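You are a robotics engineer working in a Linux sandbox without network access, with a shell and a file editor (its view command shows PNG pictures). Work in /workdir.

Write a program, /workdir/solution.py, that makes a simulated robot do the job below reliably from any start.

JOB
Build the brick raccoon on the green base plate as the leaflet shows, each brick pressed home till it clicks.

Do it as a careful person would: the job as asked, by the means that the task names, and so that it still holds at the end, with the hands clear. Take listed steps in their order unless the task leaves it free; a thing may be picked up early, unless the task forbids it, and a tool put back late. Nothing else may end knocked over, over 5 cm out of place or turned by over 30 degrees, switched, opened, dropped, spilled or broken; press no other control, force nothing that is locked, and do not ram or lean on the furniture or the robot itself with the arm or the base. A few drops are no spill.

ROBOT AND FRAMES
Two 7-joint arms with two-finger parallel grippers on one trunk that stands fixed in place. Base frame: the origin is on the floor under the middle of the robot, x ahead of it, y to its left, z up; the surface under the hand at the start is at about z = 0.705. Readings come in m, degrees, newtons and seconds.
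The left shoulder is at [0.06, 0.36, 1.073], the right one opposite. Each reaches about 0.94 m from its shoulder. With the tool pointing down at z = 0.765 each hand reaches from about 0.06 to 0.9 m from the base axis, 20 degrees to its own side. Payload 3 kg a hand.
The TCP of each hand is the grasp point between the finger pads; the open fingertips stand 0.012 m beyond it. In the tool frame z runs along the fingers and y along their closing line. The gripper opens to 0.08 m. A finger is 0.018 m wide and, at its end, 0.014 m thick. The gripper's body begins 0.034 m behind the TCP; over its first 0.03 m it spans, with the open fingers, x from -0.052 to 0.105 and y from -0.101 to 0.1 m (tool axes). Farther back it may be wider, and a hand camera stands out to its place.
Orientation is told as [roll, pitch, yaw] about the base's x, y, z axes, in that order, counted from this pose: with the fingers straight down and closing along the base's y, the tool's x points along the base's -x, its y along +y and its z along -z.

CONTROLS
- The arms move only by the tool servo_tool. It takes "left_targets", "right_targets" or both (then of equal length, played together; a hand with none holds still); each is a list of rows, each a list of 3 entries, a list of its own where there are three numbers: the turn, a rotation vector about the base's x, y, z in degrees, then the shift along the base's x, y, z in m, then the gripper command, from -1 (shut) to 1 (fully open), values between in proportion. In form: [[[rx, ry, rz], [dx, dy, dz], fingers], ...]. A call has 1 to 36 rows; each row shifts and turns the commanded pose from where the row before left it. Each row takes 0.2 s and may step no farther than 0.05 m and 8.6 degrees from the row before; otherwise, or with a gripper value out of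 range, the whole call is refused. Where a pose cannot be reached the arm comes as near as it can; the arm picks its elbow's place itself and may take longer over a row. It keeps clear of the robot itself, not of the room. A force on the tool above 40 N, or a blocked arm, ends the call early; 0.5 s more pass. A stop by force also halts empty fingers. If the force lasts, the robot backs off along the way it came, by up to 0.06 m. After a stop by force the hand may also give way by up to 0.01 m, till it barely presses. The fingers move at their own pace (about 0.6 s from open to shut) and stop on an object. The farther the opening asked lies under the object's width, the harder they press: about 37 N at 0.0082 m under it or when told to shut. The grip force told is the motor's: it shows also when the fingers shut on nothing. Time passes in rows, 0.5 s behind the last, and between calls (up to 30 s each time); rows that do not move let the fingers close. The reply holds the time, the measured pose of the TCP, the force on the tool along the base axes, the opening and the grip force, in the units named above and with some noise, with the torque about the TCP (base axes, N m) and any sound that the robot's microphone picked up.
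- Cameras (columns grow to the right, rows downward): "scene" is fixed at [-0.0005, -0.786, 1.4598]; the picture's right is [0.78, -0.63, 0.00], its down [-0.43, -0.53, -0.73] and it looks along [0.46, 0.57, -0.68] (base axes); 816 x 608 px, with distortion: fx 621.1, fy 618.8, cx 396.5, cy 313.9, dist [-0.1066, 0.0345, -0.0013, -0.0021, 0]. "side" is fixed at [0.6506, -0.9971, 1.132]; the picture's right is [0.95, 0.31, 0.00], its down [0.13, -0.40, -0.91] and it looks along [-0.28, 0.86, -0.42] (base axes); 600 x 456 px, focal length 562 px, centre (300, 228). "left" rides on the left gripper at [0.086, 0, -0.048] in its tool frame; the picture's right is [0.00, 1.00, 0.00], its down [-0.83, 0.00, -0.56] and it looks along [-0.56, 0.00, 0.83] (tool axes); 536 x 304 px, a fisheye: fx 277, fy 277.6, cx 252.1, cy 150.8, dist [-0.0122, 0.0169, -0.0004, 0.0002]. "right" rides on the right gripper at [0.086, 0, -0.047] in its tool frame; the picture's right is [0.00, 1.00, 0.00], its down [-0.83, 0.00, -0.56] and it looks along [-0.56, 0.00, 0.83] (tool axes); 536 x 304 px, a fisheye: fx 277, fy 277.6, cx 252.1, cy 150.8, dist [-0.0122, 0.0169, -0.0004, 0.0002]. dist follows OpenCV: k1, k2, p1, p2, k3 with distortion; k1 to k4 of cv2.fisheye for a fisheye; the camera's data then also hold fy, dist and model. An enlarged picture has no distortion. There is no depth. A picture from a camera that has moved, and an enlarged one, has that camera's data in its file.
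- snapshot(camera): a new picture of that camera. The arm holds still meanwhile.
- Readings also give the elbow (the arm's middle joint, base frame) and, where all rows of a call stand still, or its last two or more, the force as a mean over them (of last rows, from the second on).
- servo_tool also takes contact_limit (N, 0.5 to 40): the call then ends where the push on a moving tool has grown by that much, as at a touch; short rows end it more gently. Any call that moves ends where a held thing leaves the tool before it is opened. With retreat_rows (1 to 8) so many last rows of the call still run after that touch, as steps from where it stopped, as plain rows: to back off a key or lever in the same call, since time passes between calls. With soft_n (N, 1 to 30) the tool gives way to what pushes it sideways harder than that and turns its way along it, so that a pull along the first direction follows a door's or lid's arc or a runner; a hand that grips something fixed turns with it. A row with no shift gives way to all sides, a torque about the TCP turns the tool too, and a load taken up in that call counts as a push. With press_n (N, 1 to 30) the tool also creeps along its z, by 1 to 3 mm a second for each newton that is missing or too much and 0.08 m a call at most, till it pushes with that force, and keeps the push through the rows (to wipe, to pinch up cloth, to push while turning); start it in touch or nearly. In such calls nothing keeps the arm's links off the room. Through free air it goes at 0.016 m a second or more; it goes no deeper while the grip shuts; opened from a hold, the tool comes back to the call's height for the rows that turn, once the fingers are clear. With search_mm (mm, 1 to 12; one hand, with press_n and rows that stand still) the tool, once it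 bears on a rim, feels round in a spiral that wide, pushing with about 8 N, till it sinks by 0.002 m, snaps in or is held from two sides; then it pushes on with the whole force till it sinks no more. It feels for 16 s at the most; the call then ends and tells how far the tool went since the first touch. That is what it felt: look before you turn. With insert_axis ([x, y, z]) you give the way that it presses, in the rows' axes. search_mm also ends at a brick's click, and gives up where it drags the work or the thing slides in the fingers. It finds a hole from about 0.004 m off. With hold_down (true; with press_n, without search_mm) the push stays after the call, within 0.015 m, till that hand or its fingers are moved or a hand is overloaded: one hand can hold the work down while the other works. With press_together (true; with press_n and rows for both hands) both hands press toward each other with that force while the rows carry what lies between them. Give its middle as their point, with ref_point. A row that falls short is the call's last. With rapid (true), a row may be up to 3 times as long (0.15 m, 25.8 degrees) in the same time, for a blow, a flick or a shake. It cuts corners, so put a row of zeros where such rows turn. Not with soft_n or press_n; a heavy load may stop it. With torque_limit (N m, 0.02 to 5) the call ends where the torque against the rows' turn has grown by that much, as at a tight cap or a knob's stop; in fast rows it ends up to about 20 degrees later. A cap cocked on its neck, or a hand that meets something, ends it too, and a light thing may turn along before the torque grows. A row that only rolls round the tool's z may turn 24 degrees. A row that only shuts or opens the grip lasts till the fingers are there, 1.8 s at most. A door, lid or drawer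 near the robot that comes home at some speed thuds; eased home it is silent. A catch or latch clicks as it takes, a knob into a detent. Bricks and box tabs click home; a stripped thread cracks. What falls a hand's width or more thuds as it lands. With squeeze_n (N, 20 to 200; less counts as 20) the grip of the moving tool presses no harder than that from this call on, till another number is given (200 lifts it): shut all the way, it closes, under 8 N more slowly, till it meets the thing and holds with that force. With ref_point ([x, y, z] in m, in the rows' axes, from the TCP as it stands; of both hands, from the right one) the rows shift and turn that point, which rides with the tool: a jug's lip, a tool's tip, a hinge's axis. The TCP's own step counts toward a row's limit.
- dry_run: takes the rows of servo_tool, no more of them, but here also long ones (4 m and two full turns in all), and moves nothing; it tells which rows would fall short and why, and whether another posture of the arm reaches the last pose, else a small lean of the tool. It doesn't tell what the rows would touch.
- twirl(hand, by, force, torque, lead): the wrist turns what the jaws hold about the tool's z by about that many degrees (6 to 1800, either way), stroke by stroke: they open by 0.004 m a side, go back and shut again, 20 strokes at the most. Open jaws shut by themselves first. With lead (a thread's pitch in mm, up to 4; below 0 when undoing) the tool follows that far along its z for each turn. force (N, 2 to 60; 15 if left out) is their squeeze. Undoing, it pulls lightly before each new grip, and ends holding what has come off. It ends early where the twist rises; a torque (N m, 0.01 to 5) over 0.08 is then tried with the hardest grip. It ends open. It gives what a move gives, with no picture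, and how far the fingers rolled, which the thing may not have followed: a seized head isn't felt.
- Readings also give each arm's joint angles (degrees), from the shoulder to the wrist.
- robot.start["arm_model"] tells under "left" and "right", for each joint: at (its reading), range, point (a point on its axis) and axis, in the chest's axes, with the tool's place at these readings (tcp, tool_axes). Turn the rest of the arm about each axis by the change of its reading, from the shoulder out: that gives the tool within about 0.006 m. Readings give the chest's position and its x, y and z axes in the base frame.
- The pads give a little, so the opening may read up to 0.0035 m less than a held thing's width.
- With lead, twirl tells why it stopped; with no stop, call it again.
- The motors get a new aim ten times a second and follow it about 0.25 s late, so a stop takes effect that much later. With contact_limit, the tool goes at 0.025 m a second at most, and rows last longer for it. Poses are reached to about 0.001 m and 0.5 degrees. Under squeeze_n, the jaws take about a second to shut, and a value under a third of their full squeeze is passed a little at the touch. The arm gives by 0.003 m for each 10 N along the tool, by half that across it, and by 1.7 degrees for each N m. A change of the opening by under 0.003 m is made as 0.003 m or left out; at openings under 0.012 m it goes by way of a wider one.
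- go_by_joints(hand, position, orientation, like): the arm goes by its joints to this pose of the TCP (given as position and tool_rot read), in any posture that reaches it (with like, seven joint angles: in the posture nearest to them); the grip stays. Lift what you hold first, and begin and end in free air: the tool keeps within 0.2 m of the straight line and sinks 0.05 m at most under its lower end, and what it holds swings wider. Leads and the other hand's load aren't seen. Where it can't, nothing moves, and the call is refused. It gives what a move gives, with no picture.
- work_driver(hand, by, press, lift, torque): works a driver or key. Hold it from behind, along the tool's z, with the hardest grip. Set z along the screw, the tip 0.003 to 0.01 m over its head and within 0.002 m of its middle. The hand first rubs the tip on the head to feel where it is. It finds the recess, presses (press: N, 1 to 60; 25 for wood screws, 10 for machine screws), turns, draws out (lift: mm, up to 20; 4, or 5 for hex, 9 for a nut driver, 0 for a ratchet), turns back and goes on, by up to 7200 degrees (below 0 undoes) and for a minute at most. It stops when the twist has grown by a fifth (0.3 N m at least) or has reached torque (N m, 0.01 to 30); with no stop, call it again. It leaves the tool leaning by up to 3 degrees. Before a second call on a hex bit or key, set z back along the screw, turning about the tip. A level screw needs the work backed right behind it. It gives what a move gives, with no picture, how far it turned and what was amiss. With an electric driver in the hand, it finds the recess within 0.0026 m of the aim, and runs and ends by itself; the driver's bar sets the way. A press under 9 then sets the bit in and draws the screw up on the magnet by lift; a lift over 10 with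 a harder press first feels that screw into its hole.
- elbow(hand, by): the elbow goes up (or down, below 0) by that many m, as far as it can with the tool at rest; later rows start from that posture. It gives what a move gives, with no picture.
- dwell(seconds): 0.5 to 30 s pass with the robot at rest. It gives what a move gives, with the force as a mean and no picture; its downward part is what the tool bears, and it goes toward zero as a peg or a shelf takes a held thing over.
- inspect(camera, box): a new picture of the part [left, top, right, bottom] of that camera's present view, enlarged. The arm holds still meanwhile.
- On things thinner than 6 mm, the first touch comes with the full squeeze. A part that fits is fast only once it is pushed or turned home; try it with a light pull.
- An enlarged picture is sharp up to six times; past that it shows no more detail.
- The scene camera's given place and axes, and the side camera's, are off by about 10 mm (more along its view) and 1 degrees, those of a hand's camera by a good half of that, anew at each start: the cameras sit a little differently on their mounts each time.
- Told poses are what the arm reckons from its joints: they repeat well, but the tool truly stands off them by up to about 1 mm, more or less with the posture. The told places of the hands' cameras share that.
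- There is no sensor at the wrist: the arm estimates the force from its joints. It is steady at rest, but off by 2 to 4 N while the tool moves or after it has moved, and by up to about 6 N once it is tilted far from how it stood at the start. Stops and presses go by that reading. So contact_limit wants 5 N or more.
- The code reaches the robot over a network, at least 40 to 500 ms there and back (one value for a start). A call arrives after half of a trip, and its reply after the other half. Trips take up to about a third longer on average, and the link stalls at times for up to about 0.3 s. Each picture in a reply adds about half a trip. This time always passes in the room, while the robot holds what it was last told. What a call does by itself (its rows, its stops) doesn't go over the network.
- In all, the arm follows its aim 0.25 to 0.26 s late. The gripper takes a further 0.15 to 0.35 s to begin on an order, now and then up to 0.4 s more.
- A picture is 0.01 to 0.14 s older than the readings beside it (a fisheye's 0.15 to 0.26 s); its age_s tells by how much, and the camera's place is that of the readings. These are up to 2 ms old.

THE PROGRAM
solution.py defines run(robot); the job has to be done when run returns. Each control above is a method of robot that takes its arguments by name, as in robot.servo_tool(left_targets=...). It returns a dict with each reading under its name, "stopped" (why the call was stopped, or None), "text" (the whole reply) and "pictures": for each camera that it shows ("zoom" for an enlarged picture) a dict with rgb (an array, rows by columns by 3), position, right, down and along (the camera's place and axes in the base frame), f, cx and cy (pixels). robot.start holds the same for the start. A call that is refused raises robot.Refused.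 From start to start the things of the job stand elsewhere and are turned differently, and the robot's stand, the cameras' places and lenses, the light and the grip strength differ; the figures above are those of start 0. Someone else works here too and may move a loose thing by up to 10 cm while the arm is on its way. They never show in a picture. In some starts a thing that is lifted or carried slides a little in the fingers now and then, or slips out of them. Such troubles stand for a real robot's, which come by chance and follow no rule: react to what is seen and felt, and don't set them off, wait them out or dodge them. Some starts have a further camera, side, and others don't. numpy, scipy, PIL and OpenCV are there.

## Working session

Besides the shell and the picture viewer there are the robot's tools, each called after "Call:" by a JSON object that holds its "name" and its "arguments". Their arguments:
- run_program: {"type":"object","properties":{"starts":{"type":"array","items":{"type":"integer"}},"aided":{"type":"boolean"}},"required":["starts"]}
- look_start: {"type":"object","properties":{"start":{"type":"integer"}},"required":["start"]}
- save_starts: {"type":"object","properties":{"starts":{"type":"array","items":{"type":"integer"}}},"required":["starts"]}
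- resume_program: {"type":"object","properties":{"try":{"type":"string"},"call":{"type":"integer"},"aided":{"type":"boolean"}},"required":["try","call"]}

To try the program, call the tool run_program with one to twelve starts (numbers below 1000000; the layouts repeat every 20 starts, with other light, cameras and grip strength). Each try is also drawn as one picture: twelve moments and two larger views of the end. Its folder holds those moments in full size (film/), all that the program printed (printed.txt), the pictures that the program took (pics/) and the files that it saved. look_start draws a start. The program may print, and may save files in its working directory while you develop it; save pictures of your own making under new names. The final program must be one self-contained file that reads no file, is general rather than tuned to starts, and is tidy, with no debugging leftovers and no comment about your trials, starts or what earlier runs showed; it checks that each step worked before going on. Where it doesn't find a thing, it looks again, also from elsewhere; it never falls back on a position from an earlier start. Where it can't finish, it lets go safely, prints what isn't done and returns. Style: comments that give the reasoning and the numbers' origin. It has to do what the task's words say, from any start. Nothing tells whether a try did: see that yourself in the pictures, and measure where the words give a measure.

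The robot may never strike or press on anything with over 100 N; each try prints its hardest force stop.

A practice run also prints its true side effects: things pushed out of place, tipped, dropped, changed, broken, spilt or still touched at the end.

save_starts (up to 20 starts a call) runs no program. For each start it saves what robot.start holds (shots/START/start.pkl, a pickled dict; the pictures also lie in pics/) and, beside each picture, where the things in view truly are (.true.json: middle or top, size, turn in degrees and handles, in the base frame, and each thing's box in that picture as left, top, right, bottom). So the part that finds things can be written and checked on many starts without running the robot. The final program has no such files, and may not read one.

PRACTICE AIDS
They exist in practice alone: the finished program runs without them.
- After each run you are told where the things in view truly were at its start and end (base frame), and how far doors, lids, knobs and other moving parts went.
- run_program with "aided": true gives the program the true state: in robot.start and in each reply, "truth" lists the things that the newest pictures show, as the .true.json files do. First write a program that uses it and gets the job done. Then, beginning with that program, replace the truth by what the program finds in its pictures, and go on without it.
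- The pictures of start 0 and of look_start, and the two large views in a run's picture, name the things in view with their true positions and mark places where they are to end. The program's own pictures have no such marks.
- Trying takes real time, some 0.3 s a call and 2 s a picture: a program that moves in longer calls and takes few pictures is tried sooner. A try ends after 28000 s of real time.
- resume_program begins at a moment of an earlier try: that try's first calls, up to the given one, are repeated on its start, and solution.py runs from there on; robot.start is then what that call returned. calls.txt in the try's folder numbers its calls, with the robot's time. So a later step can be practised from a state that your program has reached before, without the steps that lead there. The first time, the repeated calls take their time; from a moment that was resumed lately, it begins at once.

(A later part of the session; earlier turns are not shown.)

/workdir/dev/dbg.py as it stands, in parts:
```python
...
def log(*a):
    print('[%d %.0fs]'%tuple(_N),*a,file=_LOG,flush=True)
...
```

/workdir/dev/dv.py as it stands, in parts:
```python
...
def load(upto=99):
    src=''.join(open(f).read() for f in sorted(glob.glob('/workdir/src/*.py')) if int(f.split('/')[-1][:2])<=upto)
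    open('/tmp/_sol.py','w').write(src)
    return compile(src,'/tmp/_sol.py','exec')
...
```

```bash
cd /workdir && for s in 0 1 2 3 4 5; do echo "=== $s"; grep -E "FILL|PRESS|track|held|pop" runs/020_start$s/log.txt | grep -B3 -A3 "PRESS False" | sed -e 's/ cpu.*//' -e 's/  */ /g' -e "s/'//g" | awk '/PRESS/{n=split($0,a,"[(]"); s=a[1]; for(i=2;i<=n;i++){split(a[i],b,"[ |)]"); if(b[6]>3.5 || i==n) s=s" ("b[1]" "b[2]" "b[3]"|"b[6]")"}; print substr(s,1,200); next} /track/{print substr($0,1,75); next} /held/{next} {print}' ; done
```

```text
=== 0
[111 246s] track {} (q 0.82, (0.4948 -0.0323 0.7057 y-173.9), tilt, [0.02, 
[113 249s] track {} (q 0.76, (0.4953 -0.0326 0.7057 y-173.9), tilt, [0.04, 
[118 256s] PRESS False 2x6  (0.4 -0.3 3.6|8) (0.4 -0.3 3.5|-1)
[120 257s] track {} (q 0.75, (0.4948 -0.0332 0.7084 y-174.0), tilt, [0.09, 
[131 271s] PRESS True 2x6  (0.4 0.3 1.0|7) (0.5 0.1 0.9|13) (0.5 0.1 0.8|16) (0.5 0.1 0.6|20) (0.6 0.3 -2.3|19) (0.6 0.2 -2.5|25) (0.7 0.3 -2.6|1)
--
[143 298s] track {} (q 0.83, (0.4948 -0.0334 0.7055 y-174.0), tilt, [0.08, 
[145 301s] track {} (q 0.81, (0.4951 -0.0334 0.7057 y-174.0), tilt, [0.01, 
[150 308s] PRESS False 2x2  (-0.0 0.7 3.6|7) (0.1 0.8 3.6|1)
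[152 309s] track {} (q 0.54, (0.4980 -0.0324 0.7060 y-174.3), tilt, [0.03, 
[157 316s] PRESS True 2x2  (0.0 0.4 3.1|7) (-0.2 0.4 1.6|9) (-0.2 0.5 0.3|10) (-0.2 0.6 0.3|1)
--
[262 525s] track {} (q 0.77, (0.5012 -0.0282 0.7057 y-172.7), tilt, [-0.07,
[264 528s] track {} (q 0.78, (0.5010 -0.0282 0.7056 y-172.7), tilt, [-0.03,
[269 535s] PRESS False slope  (-0.2 -0.6 4.9|12) (-0.0 -0.3 4.5|0)
[271 536s] track {} (q 0.78, (0.5005 -0.0282 0.7057 y-172.7), tilt, [-0.05,
[279 546s] PRESS True slope  (0.1 -0.4 2.7|6) (-0.0 -0.2 1.8|8) (0.2 -0.3 0.6|12) (0.3 -0.3 0.6|18) (0.5 -0.2 0.6|4)
--
[323 636s] track {} (q 0.80, (0.5014 -0.0290 0.7058 y-172.9), tilt, [-0.02,
[325 639s] track {} (q 0.79, (0.5013 -0.0288 0.7059 y-172.9), tilt, [-0.07,
[336 653s] PRESS False slope  (0.5 0.0 3.4|9) (0.5 -0.0 3.4|14) (0.7 -0.1 3.4|19) (0.7 -0.2 3.3|24) (0.7 -0.2 3.3|32) (0.7 -0.3 3.3|35) (0.7 -0.3 3.3|36) (0.7 -0.2 3.2|1)
[338 654s] track {} (q 0.80, (0.5016 -0.0284 0.7057 y-172.9), tilt, [-0.09,
[349 668s] PRESS False slope  (0.0 -0.3 3.5|6) (0.0 -0.3 3.5|12) (0.1 -0.4 3.5|19) (-0.0 -0.5 3.5|25) (-0.0 -0.4 3.5|30) (-0.0 -0.4 3.5|34) (0.1 -0.4 3.5|38) (0.2 -0.4 3.5|0)
[351 669s] track {} (q 0.80, (0.5016 -0.0283 0.7058 y-173.0), tilt, [-0.07,
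[361 682s] PRESS False slope  (0.1 -0.1 3.3|9) (0.0 -0.1 3.2|14) (0.0 -0.2 3.2|23) (0.0 -0.2 3.2|28) (0.0 -0.2 3.2|30) (0.0 -0.3 3.2|32) (0.0 -0.3 3.2|37) (0.2 -0.4 3.2|0)
[363 683s] track {} (q 0.79, (0.5017 -0.0280 0.7058 y-173.0), tilt, [-0.1, 
[371 693s] PRESS True slope  (-0.4 -0.0 2.1|7) (-0.1 -0.7 0.6|10) (-0.1 -0.4 -0.6|11) (-0.1 -0.5 -0.7|17) (-0.5 -0.3 -0.7|1)
--
[382 720s] track {} (q 0.69, (0.4997 -0.0279 0.7048 y-172.9), tilt, [-0.03,
[384 722s] track {} (q 0.71, (0.4997 -0.0279 0.7047 y-172.8), tilt, [-0.03,
[389 730s] PRESS False 2x6  (-0.2 -0.5 4.4|13) (-0.2 -0.8 4.4|2)
[391 731s] track {} (q 0.72, (0.5001 -0.0273 0.7048 y-172.6), tilt, [-0.03,
[400 742s] PRESS True 2x6  (-0.0 0.2 3.5|6) (-0.0 0.2 3.4|11) (-0.0 0.2 3.2|15) (-0.0 0.2 3.0|19) (0.0 0.1 0.2|21) (0.9 0.9 0.0|2)
--
[428 805s] track {} (q 0.73, (0.5019 -0.0270 0.7055 y-172.7), tilt, [-0.06,
[430 809s] track {} (q 0.73, (0.5015 -0.0272 0.7056 y-172.7), tilt, [-0.08,
[435 816s] PRESS False 2x2  (0.8 0.5 3.7|9) (1.3 1.1 3.6|2)
[437 817s] track {} (q 0.73, (0.5021 -0.0269 0.7053 y-172.6), tilt, [-0.07,
[444 827s] PRESS True 2x2  (0.2 0.2 3.0|5) (0.2 0.2 2.6|9) (0.2 0.2 -0.1|11) (0.9 0.5 -0.3|1)
--
[473 887s] track {} (q 0.65, (0.5034 -0.0277 0.7051 y-172.9), tilt, [-0.11,
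[475 891s] track {} (q 0.66, (0.5038 -0.0275 0.7052 y-172.8), tilt, [-0.14,
[478 896s] PRESS False 2x6  (-0.2 -0.7 3.8|8) (-0.3 -0.7 3.8|0)
[480 897s] track {} (q 0.66, (0.5042 -0.0278 0.7074 y-172.8), tilt, [-0.09,
[497 918s] PRESS True 2x6  (0.1 -0.5 1.8|6) (-0.2 -0.7 1.5|12) (-0.2 -0.7 1.4|16) (-0.2 -0.7 1.3|20) (-0.2 -0.7 1.1|24) (-0.2 -0.9 1.1|28) (-0.2 -0.9 1.0|29) (-0.2 -0.9 1.0|30) (-0.2 -0.9 0.9|32) (-0.
--
[507 936s] track {} (q 0.77, (0.5051 -0.0287 0.7050 y-172.7), tilt, [-0.08,
[509 939s] track {} (q 0.81, (0.5053 -0.0289 0.7053 y-172.7), tilt, [-0.15,
[512 943s] PRESS False slope  (-0.4 -0.5 3.8|7) (-0.2 -0.4 3.7|-0)
[514 945s] track {} (q 0.83, (0.5051 -0.0289 0.7051 y-172.8), tilt, [-0.17,
[517 949s] PRESS False slope  (-0.2 -0.4 4.4|8) (-0.3 -0.4 4.3|1)
[519 950s] track {} (q 0.85, (0.5052 -0.0287 0.7050 y-172.7), tilt, [-0.14,
[522 955s] PRESS False slope  (-0.5 -0.5 4.3|7) (-0.5 -0.5 4.3|1)
[524 956s] track {} (q 0.78, (0.5053 -0.0286 0.7050 y-172.7), tilt, [-0.08,
[533 968s] PRESS True slope  (0.1 -0.1 3.1|6) (-0.1 -0.2 2.9|10) (-0.2 -0.0 0.2|10) (-0.2 -0.0 0.2|14) (-0.2 -0.1 0.1|19) (-0.1 -0.0 0.1|1)
=== 1
[97 205s] track {} (q 0.84, (0.6495 0.0295 0.7050 y106.2), tilt, [-0.04, -0
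[99 207s] track {} (q 0.73, (0.6492 0.0294 0.7051 y106.1), tilt, [0.01, -0.
[104 213s] PRESS False 2x2  (-0.8 0.9 4.3|6) (-0.9 1.0 4.3|-1)
[106 214s] track {} (q 0.74, (0.6500 0.0295 0.7052 y106.1), tilt, [0.02, 0.
[111 220s] PRESS False 2x2  (0.5 0.7 4.1|7) (0.4 0.8 4.1|2)
[113 221s] track {} (q 0.75, (0.6496 0.0293 0.7050 y106.0), tilt, [-0.01, 0
[120 229s] PRESS True 2x2  (-0.5 0.3 2.9|5) (-0.6 0.6 2.7|9) (-0.5 0.7 0.3|10) (-0.5 0.8 0.3|13) (-0.7 1.0 0.2|16) (-0.7 1.1 0.2|0)
--
[358 612s] track {} (q 0.68, (0.6576 0.0283 0.7053 y105.9), tilt, [0.11, 0.
[360 615s] track {} (q 0.69, (0.6578 0.0286 0.7044 y105.9), tilt, [-0.06, 0
[363 619s] PRESS False 2x6  (-0.6 -0.1 4.2|6) (-0.7 -0.1 4.2|-1)
[365 620s] track {} (q 0.67, (0.6577 0.0294 0.7075 y106.1), tilt, [0.01, 0.
[374 630s] PRESS True 2x6  (-0.6 0.1 1.2|5) (-0.7 0.1 1.1|8) (-0.7 0.1 1.0|12) (-0.7 0.1 0.8|15) (-0.6 0.4 0.8|19) (-0.5 0.3 -2.1|18) (-0.7 0.3 -1.9|0)
=== 2
[103 206s] track {} (q 0.85, (0.5820 -0.0220 0.7052 y-100.4), tilt, [-0.02,
[105 208s] track {} (q 0.85, (0.5820 -0.0220 0.7052 y-100.4), tilt, [-0.08,
[109 213s] PRESS False 2x6  (-0.6 -0.4 3.6|9) (-0.6 -0.4 3.6|1)
[111 214s] track {} (q 0.83, (0.5823 -0.0215 0.7079 y-100.5), tilt, [-0.08,
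[121 226s] PRESS True 2x6  (-0.1 -0.2 0.8|7) (-0.4 -0.6 0.7|10) (-0.4 -0.6 0.5|14) (-0.3 -0.5 0.4|18) (-0.4 -0.6 0.1|21) (-0.3 -0.4 -2.4|21) (-0.4 -0.4 -2.6|25) (-0.5 -0.2 -2.6|1)
--
[250 431s] track {} (q 0.88, (0.5849 -0.0206 0.7053 y-100.8), tilt, [-0.18,
[252 434s] track {} (q 0.90, (0.5852 -0.0206 0.7055 y-100.8), tilt, [-0.19,
[257 440s] PRESS False slope  (-0.3 0.0 3.7|9) (-0.4 0.0 3.7|1)
[259 440s] track {} (q 0.89, (0.5849 -0.0214 0.7054 y-100.7), tilt, [-0.2, 
[268 451s] PRESS True slope  (-0.1 -0.0 2.6|7) (-0.4 -0.4 2.2|9) (-0.1 -0.4 1.6|12) (-0.2 -0.7 -0.4|12) (-0.2 -0.8 -0.4|16) (-0.2 -0.8 -0.4|19) (-0.4 -0.8 -0.7|23) (-0.3 -0.7 -0.7|3)
--
[315 533s] track {} (q 0.72, (0.5860 -0.0203 0.7049 y-100.7), tilt, [-0.11,
[317 536s] track {} (q 0.70, (0.5862 -0.0203 0.7047 y-100.7), tilt, [-0.07,
[320 540s] PRESS False 2x6  (0.1 0.3 3.7|7) (0.1 0.4 3.7|-0)
[322 541s] track {} (q 0.70, (0.5863 -0.0198 0.7069 y-100.7), tilt, [0.03, 
[331 552s] PRESS True 2x6  (-0.2 0.6 1.4|6) (-0.2 0.6 1.4|10) (-0.2 0.6 1.3|14) (-0.2 0.5 1.1|17) (-0.1 0.6 0.7|21) (-0.1 0.5 -2.1|22) (-0.1 0.5 -2.1|0)
--
[402 676s] track {} (q 0.76, (0.5873 -0.0198 0.7047 y-101.1), tilt, [-0.17,
[404 679s] track {} (q 0.75, (0.5876 -0.0197 0.7044 y-101.1), tilt, [-0.11,
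[407 683s] PRESS False 2x6  (-0.4 0.4 4.2|6) (-0.5 0.6 4.2|-1)
[409 684s] track {} (q 0.73, (0.5883 -0.0189 0.7069 y-101.2), tilt, [0.4, -
[424 702s] PRESS False 2x6  (-0.1 0.8 1.9|6) (-0.0 0.8 1.6|10) (0.0 0.7 1.2|14) (0.0 0.7 1.1|17) (-0.1 0.7 0.9|21) (-0.2 0.8 0.7|25) (-0.3 0.7 0.6|28) (-0.3 0.7 0.6|29) (-0.1 0.8 -1.1|29) (-0.1 0.9 -1
[426 702s] track {} None
=== 3
[217 418s] track {} (q 0.84, (0.6946 -0.0129 0.7049 y-141.3), tilt, [0.22, 
[219 421s] track {} (q 0.83, (0.6947 -0.0127 0.7051 y-141.1), tilt, [0.15, 
[224 427s] PRESS False 2x2  (-0.9 0.4 4.3|8) (-1.0 0.3 4.3|-0)
[226 428s] track {} (q 0.84, (0.6948 -0.0129 0.7051 y-141.1), tilt, [0.17, 
[231 435s] PRESS True 2x2  (0.2 -0.2 3.0|4) (0.3 -0.1 2.8|8) (-0.2 -0.1 1.0|7) (0.2 0.3 0.2|11) (0.1 0.4 0.2|-1)
--
[242 458s] track {} (q 0.81, (0.6947 -0.0135 0.7052 y-141.2), tilt, [-0.02,
[244 461s] track {} (q 0.83, (0.6946 -0.0133 0.7054 y-141.2), tilt, [-0.01,
[249 468s] PRESS False 2x2  (-0.0 -0.8 4.1|7) (1.0 -1.8 4.0|1)
[251 469s] track {} (q 0.84, (0.6945 -0.0134 0.7052 y-141.2), tilt, [-0.03,
[262 482s] PRESS True 2x2  (-0.1 0.4 3.0|6) (-0.1 0.4 2.7|9) (-0.2 0.4 0.5|9) (-0.3 0.4 0.2|13) (-0.3 0.4 0.2|16) (-0.4 0.3 0.2|19) (-0.4 0.2 -0.0|23) (-0.4 0.2 -0.0|2)
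--
[273 507s] track {} (q 0.80, (0.6949 -0.0129 0.7049 y-141.3), tilt, [0.04, 
[275 510s] track {} (q 0.81, (0.6948 -0.0131 0.7048 y-141.3), tilt, [0.1, -
[280 517s] PRESS False slope  (0.2 0.4 4.5|8) (-0.1 0.2 4.0|-1)
[282 518s] track {} (q 0.81, (0.6951 -0.0138 0.7045 y-141.2), tilt, [0.11, 
[285 522s] PRESS False slope  (0.4 0.3 3.9|6) (0.4 0.3 3.9|-0)
[287 523s] track {} (q 0.75, (0.6971 -0.0123 0.7065 y-141.2), tilt, [0.49, 
[300 539s] PRESS True slope  (0.2 0.6 1.1|7) (0.1 0.5 1.1|9) (0.1 0.5 -1.0|10) (0.1 0.6 -1.3|13) (0.1 0.5 -1.4|15) (0.2 0.5 -1.4|19) (0.2 0.5 -1.5|22) (0.2 0.7 -1.6|26) (0.3 0.7 -1.9|28) (0.3 0.7 -2.0
--
[311 565s] track {} (q 0.84, (0.6969 -0.0129 0.7056 y-141.1), tilt, [-0.01,
[313 568s] track {} (q 0.84, (0.6971 -0.0127 0.7057 y-141.1), tilt, [-0.02,
[318 575s] PRESS False slope  (-0.1 -0.8 4.6|11) (-0.1 -0.8 4.6|2)
[320 576s] track {} (q 0.84, (0.6972 -0.0127 0.7058 y-141.2), tilt, [-0.02,
[330 588s] PRESS True slope  (-0.2 0.2 3.3|6) (-0.2 0.2 3.2|10) (-0.3 -0.0 0.6|10) (-0.3 -0.0 0.5|15) (-0.3 -0.1 0.5|18) (-0.3 -0.1 0.4|20) (-0.3 -0.2 0.4|2)
--
[360 646s] track {} (q 0.72, (0.6980 -0.0130 0.7047 y-141.2), tilt, [0.07, 
[362 649s] track {} (q 0.72, (0.6980 -0.0131 0.7047 y-141.1), tilt, [0.07, 
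[365 653s] PRESS False 2x6  (0.1 0.3 3.7|7) (0.2 0.5 3.6|0)
[367 654s] track {} (q 0.71, (0.6979 -0.0133 0.7073 y-141.2), tilt, [0.11, 
[377 667s] PRESS True 2x6  (0.2 0.1 1.1|6) (0.2 0.2 1.0|10) (0.2 0.2 0.8|12) (0.3 0.3 0.7|16) (0.5 0.3 0.6|19) (0.5 0.3 -2.0|18) (0.5 0.4 -2.2|22) (0.5 0.6 -2.2|1)
=== 4
[358 662s] track {} (q 0.72, (0.6699 -0.0336 0.7054 y-89.9), tilt, [-0.04, 
[360 665s] track {} (q 0.74, (0.6698 -0.0335 0.7054 y-89.9), tilt, [-0.05, 
[365 672s] PRESS False 2x2  (0.5 0.4 7.0|7) (-0.3 0.4 5.1|6) (-0.3 0.3 5.1|6) (0.2 0.2 3.6|12) (0.1 0.1 3.6|5)
[367 673s] track {} (q 0.74, (0.6680 -0.0316 0.7063 y-90.0), tilt, [0.52, 0
[382 691s] PRESS True 2x2  (-0.3 0.6 2.3|8) (-0.3 0.5 2.2|10) (-0.2 0.6 1.5|13) (0.1 0.9 0.0|16) (-0.0 0.9 -0.4|18) (-0.1 0.5 -0.8|20) (-0.1 0.6 -0.9|24) (-0.1 0.7 -1.0|28) (-0.0 0.8 -1.7|28) (0.1 0.8
--
[416 755s] track {} (q 0.74, (0.6673 -0.0327 0.7056 y-90.4), tilt, [0.55, 0
[418 759s] track {} (q 0.69, (0.6672 -0.0333 0.7053 y-90.4), tilt, [0.16, 0
[421 764s] PRESS False 2x6  (-0.2 -0.1 4.5|10) (-0.2 -0.1 4.5|1)
[423 765s] track {} (q 0.69, (0.6673 -0.0329 0.7065 y-90.3), tilt, [0.07, 0
[435 780s] PRESS True 2x6  (0.7 0.1 3.3|6) (0.6 0.2 3.2|10) (0.5 0.3 3.1|13) (0.5 0.4 2.9|17) (0.7 0.5 2.8|20) (0.8 0.6 2.3|23) (0.9 0.6 2.2|26) (1.1 0.8 1.9|29) (1.0 0.6 1.9|0)
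=== 5
[121 265s] track {} (q 0.86, (0.5461 -0.0518 0.7053 y-156.9), tilt, [-0.03,
[123 268s] track {} (q 0.82, (0.5461 -0.0517 0.7052 y-156.9), tilt, [-0.05,
[128 276s] PRESS False 2x2  (0.0 0.0 4.5|12) (0.2 -0.0 4.5|2)
[130 277s] track {} (q 0.81, (0.5465 -0.0512 0.7053 y-156.9), tilt, [-0.06,
[135 285s] PRESS False 2x2  (-0.6 0.6 4.1|12) (-0.9 0.6 4.2|3)
[137 286s] track {} (q 0.82, (0.5468 -0.0515 0.7053 y-156.9), tilt, [-0.04,
[142 294s] PRESS False 2x2  (-0.5 0.1 4.3|10) (-0.6 0.0 4.3|0)
[144 295s] track {} (q 0.81, (0.5475 -0.0512 0.7053 y-156.9), tilt, [-0.05,
[149 303s] PRESS True 2x2  (0.2 0.4 3.0|10) (-0.0 0.4 1.7|11) (0.2 0.4 0.4|14) (0.2 0.3 0.4|3)
--
[159 324s] track {} (q 0.84, (0.5471 -0.0509 0.7057 y-156.9), tilt, [-0.49,
[161 327s] track {} (q 0.84, (0.5473 -0.0509 0.7055 y-157.0), tilt, [-0.11,
[166 335s] PRESS False 2x2  (-0.1 -0.6 4.3|11) (0.0 -0.6 4.3|3)
[168 336s] track {} (q 0.84, (0.5475 -0.0509 0.7053 y-157.0), tilt, [-0.11,
[175 346s] PRESS True 2x2  (-0.1 0.1 3.4|9) (-0.7 0.2 3.0|13) (-0.7 -0.0 0.5|12) (-1.0 0.1 0.5|3)
--
[185 367s] track {} (q 0.90, (0.5481 -0.0507 0.7057 y-156.8), tilt, [-0.14,
[187 370s] track {} (q 0.90, (0.5481 -0.0505 0.7058 y-156.8), tilt, [-0.14,
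[192 378s] PRESS False 2x2  (-0.5 0.7 4.1|11) (-0.6 0.6 4.1|3)
[194 379s] track {} (q 0.90, (0.5484 -0.0505 0.7059 y-156.8), tilt, [-0.17,
[201 389s] PRESS True 2x2  (0.3 -0.1 2.9|10) (-0.1 0.0 2.6|13) (-0.3 -0.0 -0.1|12) (-0.3 0.1 -0.1|4)
--
[270 528s] track {} (q 0.69, (0.5509 -0.0509 0.7050 y-156.6), tilt, [0.03, 
[272 531s] track {} (q 0.70, (0.5507 -0.0511 0.7049 y-156.6), tilt, [0.03, 
[277 539s] PRESS False slope  (-0.2 0.6 4.0|8) (-0.1 0.4 4.0|2)
[279 540s] track {} (q 0.69, (0.5509 -0.0503 0.7066 y-156.6), tilt, [0.32, 
[286 551s] PRESS True slope  (0.1 -0.2 1.8|4) (0.3 0.2 1.6|8) (0.4 0.4 -0.1|9) (0.0 0.7 -1.2|11) (0.0 0.7 -1.2|1)
--
[336 655s] track {} (q 0.67, (0.5505 -0.0508 0.7052 y-156.4), tilt, [-0.21,
[338 658s] track {} (q 0.70, (0.5507 -0.0509 0.7052 y-156.4), tilt, [-0.14,
[343 666s] PRESS False 2x6  (-0.4 -0.2 3.6|8) (-0.4 -0.3 3.6|2)
[345 668s] track {} (q 0.70, (0.5515 -0.0504 0.7074 y-156.4), tilt, [-0.1, 
[353 680s] PRESS True 2x6  (0.2 -0.5 1.7|4) (-0.0 -0.8 1.7|7) (-0.0 -0.8 1.6|12) (-0.0 -0.8 1.4|17) (0.0 -0.9 1.2|20) (0.1 -0.8 -1.6|19) (0.2 -0.8 -1.7|2)
--
[383 750s] track {} (q 0.65, (0.5533 -0.0510 0.7050 y-156.5), tilt, [0.13, 
[385 754s] track {} (q 0.66, (0.5532 -0.0513 0.7048 y-156.6), tilt, [0.03, 
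[388 759s] PRESS False 2x2  (0.3 -0.0 4.0|7) (0.3 -0.0 4.0|1)
[390 761s] track {} (q 0.65, (0.5533 -0.0514 0.7050 y-156.5), tilt, [0.04, 
[393 766s] PRESS False 2x2  (0.3 0.4 4.1|9) (0.2 0.4 4.1|2)
[395 768s] track {} (q 0.66, (0.5534 -0.0514 0.7049 y-156.5), tilt, [0.05, 
[398 773s] PRESS False 2x2  (0.3 0.7 4.0|8) (0.3 0.8 4.0|1)
[400 774s] track {} (q 0.66, (0.5535 -0.0514 0.7047 y-156.5), tilt, [0.06, 
[408 786s] PRESS True 2x2  (-0.1 0.3 3.3|6) (0.1 0.7 2.9|10) (0.0 0.8 0.8|10) (0.3 0.9 0.1|13) (0.4 0.9 0.1|2)
--
[447 871s] track {} (q 0.69, (0.5535 -0.0520 0.7050 y-156.4), tilt, [-0.17,
[449 874s] track {} (q 0.66, (0.5533 -0.0519 0.7053 y-156.4), tilt, [-0.17,
[451 879s] PRESS False 2x6  (-0.4 -0.4 3.7|9) (-0.4 -0.4 3.7|2)
[453 880s] track {} (q 0.66, (0.5540 -0.0516 0.7073 y-156.6), tilt, [-0.09,
[468 901s] PRESS True 2x6  (0.2 -0.3 1.7|7) (0.1 -0.3 1.6|11) (0.0 -0.4 1.4|16) (0.0 -0.4 1.4|21) (0.0 -0.4 1.3|25) (0.0 -0.4 1.2|28) (-0.2 -0.2 1.0|30) (-0.2 -0.2 0.9|33) (-0.2 -0.2 0.8|35) (-0.3 -0.
--
[478 922s] track {} (q 0.80, (0.5560 -0.0540 0.7053 y-156.5), tilt, [0.05, 
[480 925s] track {} (q 0.83, (0.5558 -0.0538 0.7053 y-156.8), tilt, [0.06, 
[485 933s] PRESS False slope  (0.1 -0.7 5.4|13) (0.0 -0.6 5.4|2)
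[487 934s] track {} (q 0.85, (0.5560 -0.0540 0.7054 y-156.8), tilt, [-0.0, 
[492 942s] PRESS False slope  (-0.3 -0.1 5.4|10) (-0.7 -0.1 5.2|-0)
[494 944s] track {} (q 0.86, (0.5558 -0.0536 0.7056 y-156.8), tilt, [0.0, 0
[499 952s] PRESS False slope  (-0.3 -0.4 5.1|12) (-0.3 -0.4 5.1|2)
[501 953s] track {} (q 0.85, (0.5560 -0.0539 0.7057 y-156.8), tilt, [0.01, 
[514 971s] PRESS True slope  (-0.0 0.1 3.5|7) (-0.1 -0.3 2.7|10) (-0.2 -0.1 1.2|12) (-0.2 -0.2 1.2|16) (-0.2 -0.2 1.2|20) (-0.3 -0.3 1.1|24) (-0.3 -0.3 1.0|28) (-0.4 -0.3 1.0|31) (-0.4 -0.3 1.0|32) (-
```

```bash
cd /workdir && ls runs/020_start5/pics | sed -n '1,6p;100,104p'; ls runs/020_start5/pics | wc -l; python - <<'E'
import json,glob
f=sorted(glob.glob('/workdir/shots/*/pics/*left*.true.json'))[:1] or sorted(glob.glob('/workdir/shots/*/*/*.true.json'))[:1]
print(f); print(open(f[0]).read()[:1200])
E
grep -n "joint 1 at" runs/020_start3/log.txt | head -1; python - <<'E'
import pickle
d=pickle.load(open('/workdir/shots/0/start.pkl','rb'))
import numpy as np
for s in ('left','right'):
    print(s,d['arm_model'][s])
E
```

```text
000_left.json
000_left.png
000_right.json
000_right.png
000_scene.json
000_scene.png
207_zoom.png
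209_zoom.json
209_zoom.png
215_zoom.json
215_zoom.png
238
['/workdir/shots/0/pics/000_left.true.json']
{"time_s": 0.0, "things": [{"name": "green base plate", "centre": [0.493, -0.032, 0.71], "size": [0.16, 0.096, 0.011], "yaw": -173.0, "tilt": 0, "foot_top_z": [0.705, 0.716], "box": [45, -70, 174, 76]}, {"name": "black two-by-three brick", "centre": [0.528, -0.317, 0.722], "size": [0.048, 0.032, 0.023], "yaw": -102.0, "tilt": 0, "foot_top_z": [0.71, 0.733], "box": [-34, 45, -1, 80]}, {"name": "black two-by-three brick", "centre": [0.343, -0.54, 0.717], "size": [0.048, 0.032, 0.023], "yaw": -131.0, "tilt": 0, "foot_top_z": [0.705, 0.728]}, {"name": "grey two-by-two brick", "centre": [0.479, 0.221, 0.722], "size": [0.032, 0.032, 0.023], "yaw": 87.0, "tilt": 0, "foot_top_z": [0.71, 0.733], "box": [294, -33, 332, -2]}, {"name": "grey two-by-six brick", "centre": [0.344, -0.103, 0.717], "size": [0.096, 0.032, 0.023], "yaw": -93.0, "tilt": 0, "foot_top_z": [0.705, 0.728], "box": [10, -118, 105, -51]}, {"name": "black two-by-two brick", "centre": [0.401, 0.326, 0.722], "size": [0.032, 0.032, 0.023], "yaw": 68.0, "tilt": 0, "foot_top_z": [0.71, 0.733], "box": [370, -89, 424, -41]}, {"name": "grey two-by-two brick", "centre": [0.538, 0.461, 0.717], "size": [0.032, 0.032, 0.023], "yaw": 53.0
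219:[406 725s]   servo right 13 {} pos [0.7161, -0.0227, 0.8565] F [0.1, -0.2, 1.6] w 0.0307 right hand out of reach, approached as far as the arm can: row 10 (row 10: joint 1 at its end (1 is at the shoulder); short by 0.014 m and 1.0 degrees) | stops so far: 1, the hardest at 40 N
left {'at': [18.07, 5.46, 4.41, 121.89, -0.52, 52.69, 22.64], 'range': [[-164.0, 164.0], [-99.0, 99.0], [-164.0, 164.0], [6.0, 174.0], [-164.0, 164.0], [-33.0, 179.0], [-209.0, 119.0]], 'point': [[0.06, 0.36, 0.0], [0.06, 0.36, 0.0], [0.0886, 0.3507, 0.3146], [0.1645, 0.3192, 0.3067], [0.4924, 0.1823, 0.1395], [0.4924, 0.1823, 0.1395], [0.5735, 0.1482, 0.0324]], 'axis': [[0.0, 0.0, -1.0], [0.3102, 0.9507, 0.0], [-0.0905, 0.0295, -0.9955], [0.3821, 0.9241, -0.0073], [-0.7331, 0.3079, 0.6064], [0.3872, 0.922, -0.0002], [0.0004, 0.0, 1.0]], 'slides': [False, False, False, False, False, False, False], 'tcp': [0.5734, 0.1482, -0.0676], 'tool_axes': [[-1.0, 0.0025, 0.0004], [0.0025, 1.0, 0.0], [-0.0004, 0.0, -1.0]]}
right {'at': [-11.15, -9.62, 0.41, 135.14, 0.07, 54.49, -10.76], 'range': [[-164.0, 164.0], [-99.0, 99.0], [-164.0, 164.0], [6.0, 174.0], [-164.0, 164.0], [-33.0, 179.0], [-209.0, 119.0]], 'point': [[0.06, -0.36, 0.0], [0.06, -0.36, 0.0], [0.0082, -0.3498, 0.3116], [0.0881, -0.3649, 0.3253], [0.4422, -0.4323, 0.1694], [0.4422, -0.4323, 0.1694], [0.5286, -0.4488, 0.0624]], 'axis': [[0.0, 0.0, 1.0], [0.1934, 0.9811, 0.0], [-0.164, 0.0323, 0.9859], [0.1865, 0.9825, -0.0012], [0.7995, -0.1525, -0.581], [0.1872, 0.9823, -0.0002], [-0.0002, -0.0001, -1.0]], 'slides': [False, False, False, False, False, False, False], 'tcp': [0.5286, -0.4488, -0.0376], 'tool_axes': [[-1.0, 0.0006, 0.0002], [0.0006, 1.0, -0.0001], [-0.0002, -0.0001, -1.0]]}
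```

```bash
cd /workdir && grep -h -o "heard: [a-z, ]*" runs/*/log.txt runs/*/printed.txt 2>/dev/null | sort | uniq -c; cat dev/t9.py | head -40; cat dev/explib.py | head -70
```

```text
     41 heard: click
     15 heard: click 
      1 heard: pop
from t5 import *
def fingers(view,w=0.08):
    tool=view.told@inverse(CAMERA_MOUNT)
    return [(block((-0.013,min(a,b),-0.04),(0.013,max(a,b),0.013)),tool) for a,b in ((w/2-.001,w/2+.03),(-w/2+.001,-w/2-.03))]
def topview(sc,hands=()):
    im=np.full((560,1700,3),230,np.uint8); P=sc.plate[:3,3]
    f=lambda p:np.stack([850-p[...,1]*1000,260-(p[...,0]-P[0])*1000],-1).round().astype(np.int32)
    for boxes,col in ((sc.boxes(),(0,0,0)),(sc.clutter,(0,0,255))):
        for x,y,a,hx,hy,top in boxes:
            R=turn(UP,np.degrees(a))[:2,:2]; q=np.array([x,y])+np.array([(hx,hy),(hx,-hy),(-hx,-hy),(-hx,hy)])@R.T
            cv2.polylines(im,[f(q)],True,col,1)
    for b in sc.loose: cv2.putText(im,f'{b.colour} {b.shape} {min(b.shades):.2f}',tuple((f(b.middle)+[-35,0]).tolist()),0,0.35,(255,0,0),1)
    for h in hands:
        for p in f(h): cv2.circle(im,tuple(p.tolist()),1,(0,150,0),-1)
    return im
if __name__=='__main__':
  for s in map(int,sys.argv[1:]):
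    d=survey(s); sc=Scene(d['cal']['left'][1]); P=sc.plate[:3,3]; sc.trays=pickle.load(open(f'/tmp/trays{s}.pkl','rb')); B=true_bricks(s); t=time.time()
    C=[Colours(v) for v in d['survey']]; pats=[]
    for c in C: pats+=sc.notice(c,fingers(c.view),lambda p:sc.work_area(p,0.045))[1]
    C+=[Colours(d[k]) for k in ('far_left','far_right')]
    known=sc.parts()+[(b.solid,b.pose) for b in sc.loose]
    sc.set_clutter(find_clutter([(c,known+fingers(c.view)) for c in C],P*[1,0,1],sc.table))
    bad=[]
    for (col,sh),T in B:
        m=[b for b in sc.loose if norm(T[:3,3]-b.pose[:3,3])<0.02]
        if not m: bad.append(('miss',col,sh,(T[:2,3]-P[:2]).round(2).tolist())); continue
        b=m[0]; e=norm(T[:3,3]-b.pose[:3,3]); a=wrap(yaw_of(T)-yaw_of(b.pose),90*QUARTERS[sh])
        if (col,sh)!=(b.colour,b.shape) or e>0.003 or abs(a)>3: bad.append((col,sh,b.colour,b.shape,round(e*1000,1),round(a),round(b.quality,2)))
    print(s,'n',len(sc.loose),'missing',sc.missing(),'minq %.2f'%min(b.quality for b in sc.loose),'unlike %.2f'%max(b.unlikeness(b.colour) for b in sc.loose if b.colour),'patches',len(pats),'t %.0f'%(time.time()-t),bad,flush=True)
    cv2.imwrite(f'/tmp/s{s}.png',topview(sc)); pickle.dump(sc.__dict__|{'loose':[{k:v for k,v in b.__dict__.items() if k!='solid'} for b in sc.loose],'model':None},open(f'/tmp/scene{s}.pkl','wb'))
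import numpy as np, cv2, pickle, time
from scipy.spatial.transform import Rotation as Rot
R0=np.diag([-1.,1,-1])
def tool_R(rpy): return Rot.from_euler('xyz',rpy,degrees=True).as_matrix()@R0
class Arm:
    def __init__(s,robot,hand):
        s.r=robot; s.h=hand; s.g=1.0; s.upd(robot.start)
    def upd(s,r):
        s.last=r
        s.p=np.array(r[s.h+'_position']); s.rpy=np.array(r[s.h+'_tool_rot']); s.R=tool_R(s.rpy)
        return r
    def rows(s,rows,tag='',**kw):
        r=s.upd(s.r.servo_tool(**{s.h+'_targets':rows},**kw))
        extra=[l for l in r['text'].split('\n') if not l.startswith(('left_','right_','chest','time')) and 'joints allow' not in l]
        print(tag,'t',r['time'],s.p,s.rpy,'F',r[s.h+'_ft_force'],'T',r[s.h+'_wrist_torque'],'w',r[s.h+'_grip_width'],r[s.h+'_grasp_force'],'stop',r['stopped'],extra)
        return r
    def move(s,p,rpy,g=None,step=0.04,tag='',**kw):
        if g is not None: s.g=g
        d=np.array(p)-s.p
        rv=Rot.from_matrix(tool_R(rpy)@s.R.T).as_rotvec(degrees=True)
        n=int(max(1,np.ceil(np.linalg.norm(d)/step),np.ceil(np.linalg.norm(rv)/8)))
        rows=[[list(rv/n),list(d/n),s.g]]*n
        for i in range(0,n,36): r=s.rows(rows[i:i+36],tag,**kw)
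        return r
    def grip(s,g,n=1,**kw):
        s.g=g
        return s.rows([[[0,0,0],[0,0,0],g]]*n,'grip',**kw)
    def zoom(s,box):
        return s.r.inspect(camera=s.h,box=box)['pictures']['zoom']
def wrap(a,m=360): return (a+m/2)%m-m/2
def fish_px(q,lens):
    q=np.asarray(q,float); r=np.hypot(q[...,0],q[...,1]); th=np.arctan(r); k=lens['dist']
    td=th*(1+k[0]*th**2+k[1]*th**4+k[2]*th**6+k[3]*th**8); s=td/np.maximum(r,1e-9)
    return np.stack([lens['cx']+lens['f']*q[...,0]*s,lens['cy']+lens['fy']*q[...,1]*s],-1)
CAM_P=np.array([0.086,0,-0.048]); CAM_R=np.array([[0,1,0],[-0.827,0,-0.562],[-0.562,0,0.827]]).T
class Arm2(Arm):
    def __init__(s,robot,hand):
        super().__init__(robot,hand); s.cp=s.p.copy(); s.cR=s.R.copy(); s.lens=robot.start['pictures'].get(hand); s.shots=[]
    def go(s,p,rpy,g=None,step=0.04,tag='',still=1,quiet=True,**kw):
        if g is not None: s.g=g
        R=tool_R(rpy); d=np.array(p)-s.cp
        rv=Rot.from_matrix(R@s.cR.T).as_rotvec(degrees=True)
        n=int(max(1,np.ceil(np.linalg.norm(d)/step),np.ceil(np.linalg.norm(rv)/8)))
        rows=[[list(rv/n),list(d/n),s.g]]*n+[[[0,0,0],[0,0,0],s.g]]*still
        for i in range(0,len(rows),36):
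            r=s.upd(s.r.servo_tool(**{s.h+'_targets':rows[i:i+36]},**kw))
            if r['stopped']: break
        s.cp=np.array(p,float); s.cR=R
        if r['stopped']: print('STOP',r['stopped']); s.cp=s.p.copy(); s.cR=s.R.copy()
        if not quiet or np.linalg.norm(s.p-p)>0.004: print(tag,r['time'],'err',np.round((s.p-p)*1000,1),np.round(s.rpy-rpy,1))
        return r
    def look(s,P,rad,tag=''):
        c=s.p+s.R@CAM_P; q=(s.R@CAM_R).T@(np.array(P)-c); h=rad/q[2]; q=q[:2]/q[2]
        a=fish_px([[q[0]-h,q[1]],[q[0]+h,q[1]],q],s.lens)
        y=np.clip(a[:2,1].mean(),6,298)
        box=[max(0,a[0,0]),y-5,min(536,a[1,0]),y+5]
        r=s.r.inspect(camera=s.h,box=[int(round(b)) for b in box])
        p=dict(r['pictures']['zoom']); p.update(tcp=s.p.copy(),rpy=s.rpy.copy(),hand=s.h,tag=tag,box=box,truth=r.get('truth'),joints=s.last[s.h+'_joint angles']); s.shots.append(p)
        return p
    def aim(s,P,dist,yaw,pitch,roll=0,**kw):
        R=tool_R([roll,pitch,yaw]); c=np.array(P)-dist*(R@CAM_R)[:,2]
        return s.go(c-R@CAM_P,[roll,pitch,yaw],**kw)
```

```bash
cd /workdir && python - <<'E'
import pickle,glob,re
for s in (3,0,5):
    print('start',s)
    for f in sorted(glob.glob(f'runs/020_start{s}/state_*.pkl'),key=lambda f:int(re.findall(r'(\d+)\.pkl',f)[0])):
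        d=pickle.load(open(f,'rb'))
        r=max(d['replies'],key=lambda r:r['time'])
        print(f.split('_')[-1],[int(x) for x in r['left_joint angles']],[int(x) for x in r['right_joint angles']],d['active'])
E
```

```text
start 3
36.pkl [-6, -28, -14, 149, -8, 58, -14] [10, 20, -2, 94, 0, 65, 7] right
55.pkl [-6, -28, -14, 149, -8, 58, -14] [19, 66, 16, 62, -18, 53, -92] right
76.pkl [-6, -28, -14, 149, -8, 58, -14] [14, 54, 16, 86, -19, 43, -90] right
98.pkl [-6, -28, -14, 149, -8, 58, -14] [26, 45, 0, 101, 0, 32, -11] right
119.pkl [-6, -28, -14, 149, -8, 58, -14] [28, 56, 0, 75, 0, 48, -9] right
141.pkl [-6, -28, -14, 149, -8, 58, -14] [30, 43, -2, 99, 2, 37, -12] right
160.pkl [3, 62, 37, 73, -38, 57, -94] [4, -29, -24, 148, -13, 59, -10] left
184.pkl [3, 65, 37, 67, -39, 59, -97] [4, -29, -24, 148, -13, 59, -10] left
207.pkl [-47, -29, 24, 149, 13, 59, -32] [37, 48, -10, 88, 11, 43, -16] right
234.pkl [8, 57, 35, 82, -37, 52, -86] [14, -32, -33, 148, -20, 60, -4] left
265.pkl [-42, -28, 20, 149, 11, 59, -30] [50, 56, -29, 77, 30, 53, -24] right
303.pkl [-1, 66, 46, 68, -49, 62, -93] [34, -43, -50, 147, -35, 68, 7] left
333.pkl [-63, -35, 39, 148, 24, 62, -41] [161, -80, -105, 80, -77, 77, 21] right
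353.pkl [12, 53, 29, 82, -29, 52, 89] [60, -77, -62, 143, -60, 95, 28] left
380.pkl [-4, 66, 52, 71, -53, 66, -89] [60, -77, -62, 143, -60, 95, 28] left
399.pkl [-5, 65, 55, 71, -53, 68, -89] [60, -76, -62, 143, -60, 95, 28] left
start 0
36.pkl [18, -34, -37, 148, -22, 61, -2] [-3, -13, 12, 136, 3, 56, 6] right
57.pkl [18, -34, -37, 148, -22, 61, -2] [44, 37, -8, 116, 10, 27, -67] right
75.pkl [18, -34, -37, 148, -22, 61, -2] [49, 32, -9, 127, 12, 20, -67] right
104.pkl [18, -34, -37, 148, -22, 61, -2] [32, 27, 6, 136, -11, 15, -137] right
134.pkl [18, -33, -37, 148, -22, 61, -2] [23, 31, 11, 123, -14, 25, -139] right
160.pkl [18, -33, -37, 148, -22, 61, -2] [64, 26, -19, 135, 26, 21, 15] right
179.pkl [18, -33, -37, 148, -22, 61, -2] [25, 29, 10, 123, -10, 27, -142] right
196.pkl [18, -33, -37, 148, -22, 61, -2] [19, 33, 14, 117, -14, 31, -141] right
215.pkl [18, -33, -37, 148, -22, 61, -2] [20, 27, 15, 129, -16, 25, -136] right
235.pkl [91, 37, -41, 124, 44, 34, 22] [-20, -27, 0, 149, 0, 58, -20] left
254.pkl [51, 31, -10, 115, 11, 34, -141] [-20, -27, 0, 149, 0, 58, -20] left
282.pkl [13, -31, -32, 148, -19, 60, -5] [-4, 38, 39, 114, -37, 40, -128] right
315.pkl [58, 29, -15, 120, 15, 32, -141] [-49, -30, 27, 149, 15, 59, -33] left
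374.pkl [16, -33, -35, 148, -20, 61, -4] [-16, 33, 52, 133, -49, 35, -112] right
403.pkl [79, 36, -40, 115, 36, 41, 23] [-145, 44, 128, 147, -35, 68, 8] left
420.pkl [47, 26, -8, 116, 7, 38, -137] [-144, 44, 128, 147, -36, 68, 8] left
447.pkl [6, -30, -25, 148, -14, 59, -8] [-108, -32, 142, 115, 29, 41, -172] right
466.pkl [25, 25, 16, 120, -10, 36, -123] [-144, 44, 128, 147, -36, 68, 8] left
500.pkl [60, 26, -21, 115, 15, 41, 36] [-144, 44, 128, 147, -36, 68, 8] left
536.pkl [62, 29, -27, 109, 18, 46, 32] [-144, 44, 128, 147, -36, 69, 8] left
start 5
36.pkl [9, -31, -29, 149, -17, 59, -7] [4, -5, 2, 128, 0, 57, 6] right
57.pkl [9, -31, -29, 149, -17, 59, -7] [25, 41, 7, 108, -10, 30, -73] right
78.pkl [9, -31, -29, 149, -17, 59, -7] [30, 34, 3, 123, -5, 23, -76] right
95.pkl [9, -31, -29, 149, -17, 59, -7] [52, 31, -15, 131, 24, 19, -7] right
114.pkl [9, -31, -29, 149, -17, 59, -7] [52, 36, -19, 116, 23, 30, -6] right
152.pkl [9, -31, -29, 149, -17, 59, -7] [57, 29, -20, 131, 25, 23, -7] right
178.pkl [9, -31, -29, 149, -16, 59, -7] [57, 36, -24, 115, 25, 34, -7] right
204.pkl [9, -31, -29, 149, -16, 59, -7] [58, 41, -27, 107, 29, 38, -10] right
221.pkl [9, -31, -29, 149, -16, 59, -7] [64, 33, -30, 121, 31, 32, -11] right
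245.pkl [44, 34, 1, 112, 0, 32, -111] [34, -43, -50, 147, -35, 68, 7] left
263.pkl [72, 44, -36, 102, 36, 44, 40] [34, -43, -50, 147, -35, 68, 7] left
289.pkl [41, 39, -5, 100, 5, 40, -123] [35, -43, -51, 147, -35, 68, 7] left
309.pkl [9, -31, -29, 148, -17, 60, -7] [146, -61, -110, 118, -71, 59, -128] right
329.pkl [53, 32, -8, 112, 8, 35, -116] [37, -45, -52, 146, -37, 69, 9] left
356.pkl [77, 45, -43, 102, 40, 48, 37] [37, -45, -52, 146, -37, 69, 9] left
376.pkl [49, 33, -11, 104, 9, 42, -124] [37, -45, -52, 146, -37, 69, 9] left
411.pkl [44, 36, -9, 100, 7, 44, -125] [37, -45, -52, 146, -37, 69, 9] left
439.pkl [13, -31, -32, 148, -19, 60, -5] [152, -44, -117, 119, -53, 51, 42] right
471.pkl [80, 44, -49, 101, 41, 53, 37] [48, -57, -59, 145, -48, 78, 18] left
517.pkl [75, 46, -49, 94, 42, 60, 34] [48, -57, -59, 145, -48, 78, 18] left
```

```bash
cd /workdir && cat > dev/z1.py <<'E'
import re,pickle,glob,numpy as np
rows=[]
for s in range(6):
    d=pickle.load(open(sorted(glob.glob(f'runs/020_start{s}/state_*.pkl'))[0],'rb')); table=d['scene']['table']
    txt=open(f'runs/020_start{s}/log.txt').read()
    for blk in txt.split('== FILL')[1:]:
        blk=blk[blk.rfind('pick True'):]
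        P=re.findall(r'PRESS (\w+) (\w+) (.*)',blk)
        if len(P)!=1 or P[0][0]!='True': continue
        pre=blk[:blk.find('PRESS')]
        H=[[float(x) for x in (a+' '+b).split()] for a,b in re.findall(r'held q \S+ \[(.*?)\] mm rot \[(.*?)\]',pre)]
        T=[float(x) for x in re.findall(r"'\(\S+ \S+ (\S+) y",pre)]
        if len(H)!=2: continue
        tr=re.findall(r'\((\S+) (\S+) (\S+)\|(\S+) (\S+) (\S+)\)',P[0][2]); home=float(tr[-1][2]); fmax=max(float(t[5]) for t in tr)
        if home>1.5: continue
        h=np.array(H[0])+np.array(H[1])/2
        rows.append((s,P[0][1],home,h[2],(T[-1]-table)*1000,h[4],h[0],fmax))
for sh in ('2x2','slope','2x3','2x6'):
    R=np.array([r[2:] for r in rows if r[1]==sh]); 
    if not len(R): continue
    # tool z = plate z + seat + held depth (tool z is down): error without the pictures
    prior=R[:,0]+R[:,1]+R[:,2]
    print(sh,len(R),'home %.2f+-%.2f'%(R[:,0].mean(),R[:,0].std()),'prior only %.2f+-%.2f'%(prior.mean(),prior.std()),'held dz %.2f+-%.2f'%(R[:,1].mean(),R[:,1].std()),'track dz %.2f+-%.2f'%(R[:,2].mean(),R[:,2].std()),'pitch %.2f+-%.2f'%(R[:,3].mean(),R[:,3].std()), 'corr(fmax,|pitch|) %.2f'%np.corrcoef(R[:,5],abs(R[:,3]))[0,1])
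    if len(R)>8: print('   weights',np.linalg.lstsq(np.c_[R[:,1],R[:,2],np.ones(len(R))],prior,rcond=None)[0].round(2))
print([(r[0],r[2],round(r[3],1),round(r[4],1),round(r[5],1),r[7]) for r in rows if r[1]=='slope'])
print([(r[0],r[2],round(r[5],1),r[7]) for r in rows if r[1]=='2x2'])
E
python dev/z1.py
```

```text
2x2 47 home -0.03+-0.44 prior only 0.28+-0.80 held dz -0.08+-0.89 track dz 0.38+-0.34 pitch 0.33+-0.68 corr(fmax,|pitch|) 0.62
   weights [0.84 0.36 0.21]
slope 17 home -0.23+-0.50 prior only 0.03+-0.53 held dz -0.16+-0.50 track dz 0.42+-0.68 pitch 0.39+-0.99 corr(fmax,|pitch|) 0.61
   weights [ 0.54  0.54 -0.11]
2x3 12 home 0.08+-0.15 prior only -0.23+-0.22 held dz -0.84+-0.39 track dz 0.53+-0.30 pitch -0.40+-0.46 corr(fmax,|pitch|) 0.54
   weights [0.79 0.79 0.02]
2x6 5 home 0.06+-0.15 prior only -0.11+-0.40 held dz -0.57+-0.26 track dz 0.40+-0.23 pitch -0.08+-0.15 corr(fmax,|pitch|) -0.24
[(0, -0.7, np.float64(1.0), np.float64(0.1), np.float64(2.0), 26.0), (0, -1.0, np.float64(0.5), np.float64(0.0), np.float64(0.9), 25.0), (1, -0.2, np.float64(-0.2), np.float64(0.9), np.float64(0.2), 7.0), (1, -0.2, np.float64(0.8), np.float64(0.0), np.float64(1.7), 33.0), (1, 0.6, np.float64(-0.6), np.float64(0.6), np.float64(0.0), 13.0), (1, -0.2, np.float64(-0.0), np.float64(-0.2), np.float64(0.2), 11.0), (1, -0.1, np.float64(-0.2), np.float64(0.9), np.float64(0.2), 9.0), (2, -0.1, np.float64(-0.3), np.float64(0.1), np.float64(-0.0), 8.0), (2, -0.2, np.float64(-0.1), np.float64(-0.0), np.float64(0.1), 9.0), (3, -0.3, np.float64(-0.4), np.float64(-0.3), np.float64(-0.5), 13.0), (4, 0.6, np.float64(-0.8), np.float64(0.3), np.float64(0.8), 19.0), (4, 0.2, np.float64(-0.4), np.float64(0.1), np.float64(0.9), 12.0), (4, 0.1, np.float64(-0.4), np.float64(-0.1), np.float64(0.8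), 15.0), (4, -1.2, np.float64(-0.8), np.float64(2.6), np.float64(-2.7), 14.0), (5, -0.3, np.float64(-0.1), np.float64(0.7), np.float64(0.1), 11.0), (5, 0.1, np.float64(0.2), np.float64(0.2), np.float64(0.8), 11.0), (5, -1.0, np.float64(-0.8), np.float64(1.0), np.float64(1.0), 25.0)]
[(0, 0.0, np.float64(-0.3), 10.0), (0, 0.1, np.float64(0.3), 10.0), (0, 0.3, np.float64(0.7), 12.0), (0, -0.5, np.float64(0.3), 15.0), (0, 0.7, np.float64(-0.0), 13.0), (0, 0.4, np.float64(0.4), 11.0), (0, 0.0, np.float64(0.8), 10.0), (0, -1.1, np.float64(0.9), 13.0), (1, -0.3, np.float64(0.3), 10.0), (1, -0.1, np.float64(0.0), 12.0), (1, -0.3, np.float64(1.4), 28.0), (1, 0.3, np.float64(0.4), 19.0), (1, 0.2, np.float64(0.8), 31.0), (1, 0.2, np.float64(0.4), 12.0), (1, 0.5, np.float64(0.6), 11.0), (1, -0.3, np.float64(0.4), 13.0), (1, -0.1, np.float64(-0.4), 12.0), (2, -0.5, np.float64(1.2), 22.0), (2, 0.4, np.float64(-1.1), 15.0), (2, 0.3, np.float64(0.5), 13.0), (2, -1.8, np.float64(2.1), 21.0), (2, -0.4, np.float64(0.8), 16.0), (2, -0.4, np.float64(1.5), 18.0), (2, -0.4, np.float64(0.4), 9.0), (2, 0.2, np.float64(0.0), 9.0), (2, -0.3, np.float64(0.1), 10.0), (2, 0.1, np.float64(-1.0), 16.0), (3, -0.5, np.float64(1.4), 28.0), (3, 0.6, np.float64(-1.0), 15.0), (3, 0.5, np.float64(0.6), 11.0), (3, -0.1, np.float64(1.1), 17.0), (3, 0.0, np.float64(1.2), 21.0), (3, 0.0, np.float64(0.4), 7.0), (4, -0.0, np.float64(0.6), 12.0), (4, 0.2, np.float64(-0.1), 9.0), (4, -0.0, np.float64(-0.6), 10.0), (4, 0.3, np.float64(0.2), 10.0), (4, -0.1, np.float64(-0.0), 12.0), (4, 0.3, np.float64(0.2), 12.0), (4, 0.2, np.float64(-0.5), 9.0), (4, -0.5, np.float64(-0.5), 28.0), (5, -0.0, np.float64(-0.2), 11.0), (5, 0.6, np.float64(-0.4), 14.0), (5, -0.1, np.float64(0.8), 19.0), (5, 0.2, np.float64(0.8), 10.0), (5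, -0.2, np.float64(0.3), 15.0), (5, 0.2, np.float64(-0.4), 12.0)]
```

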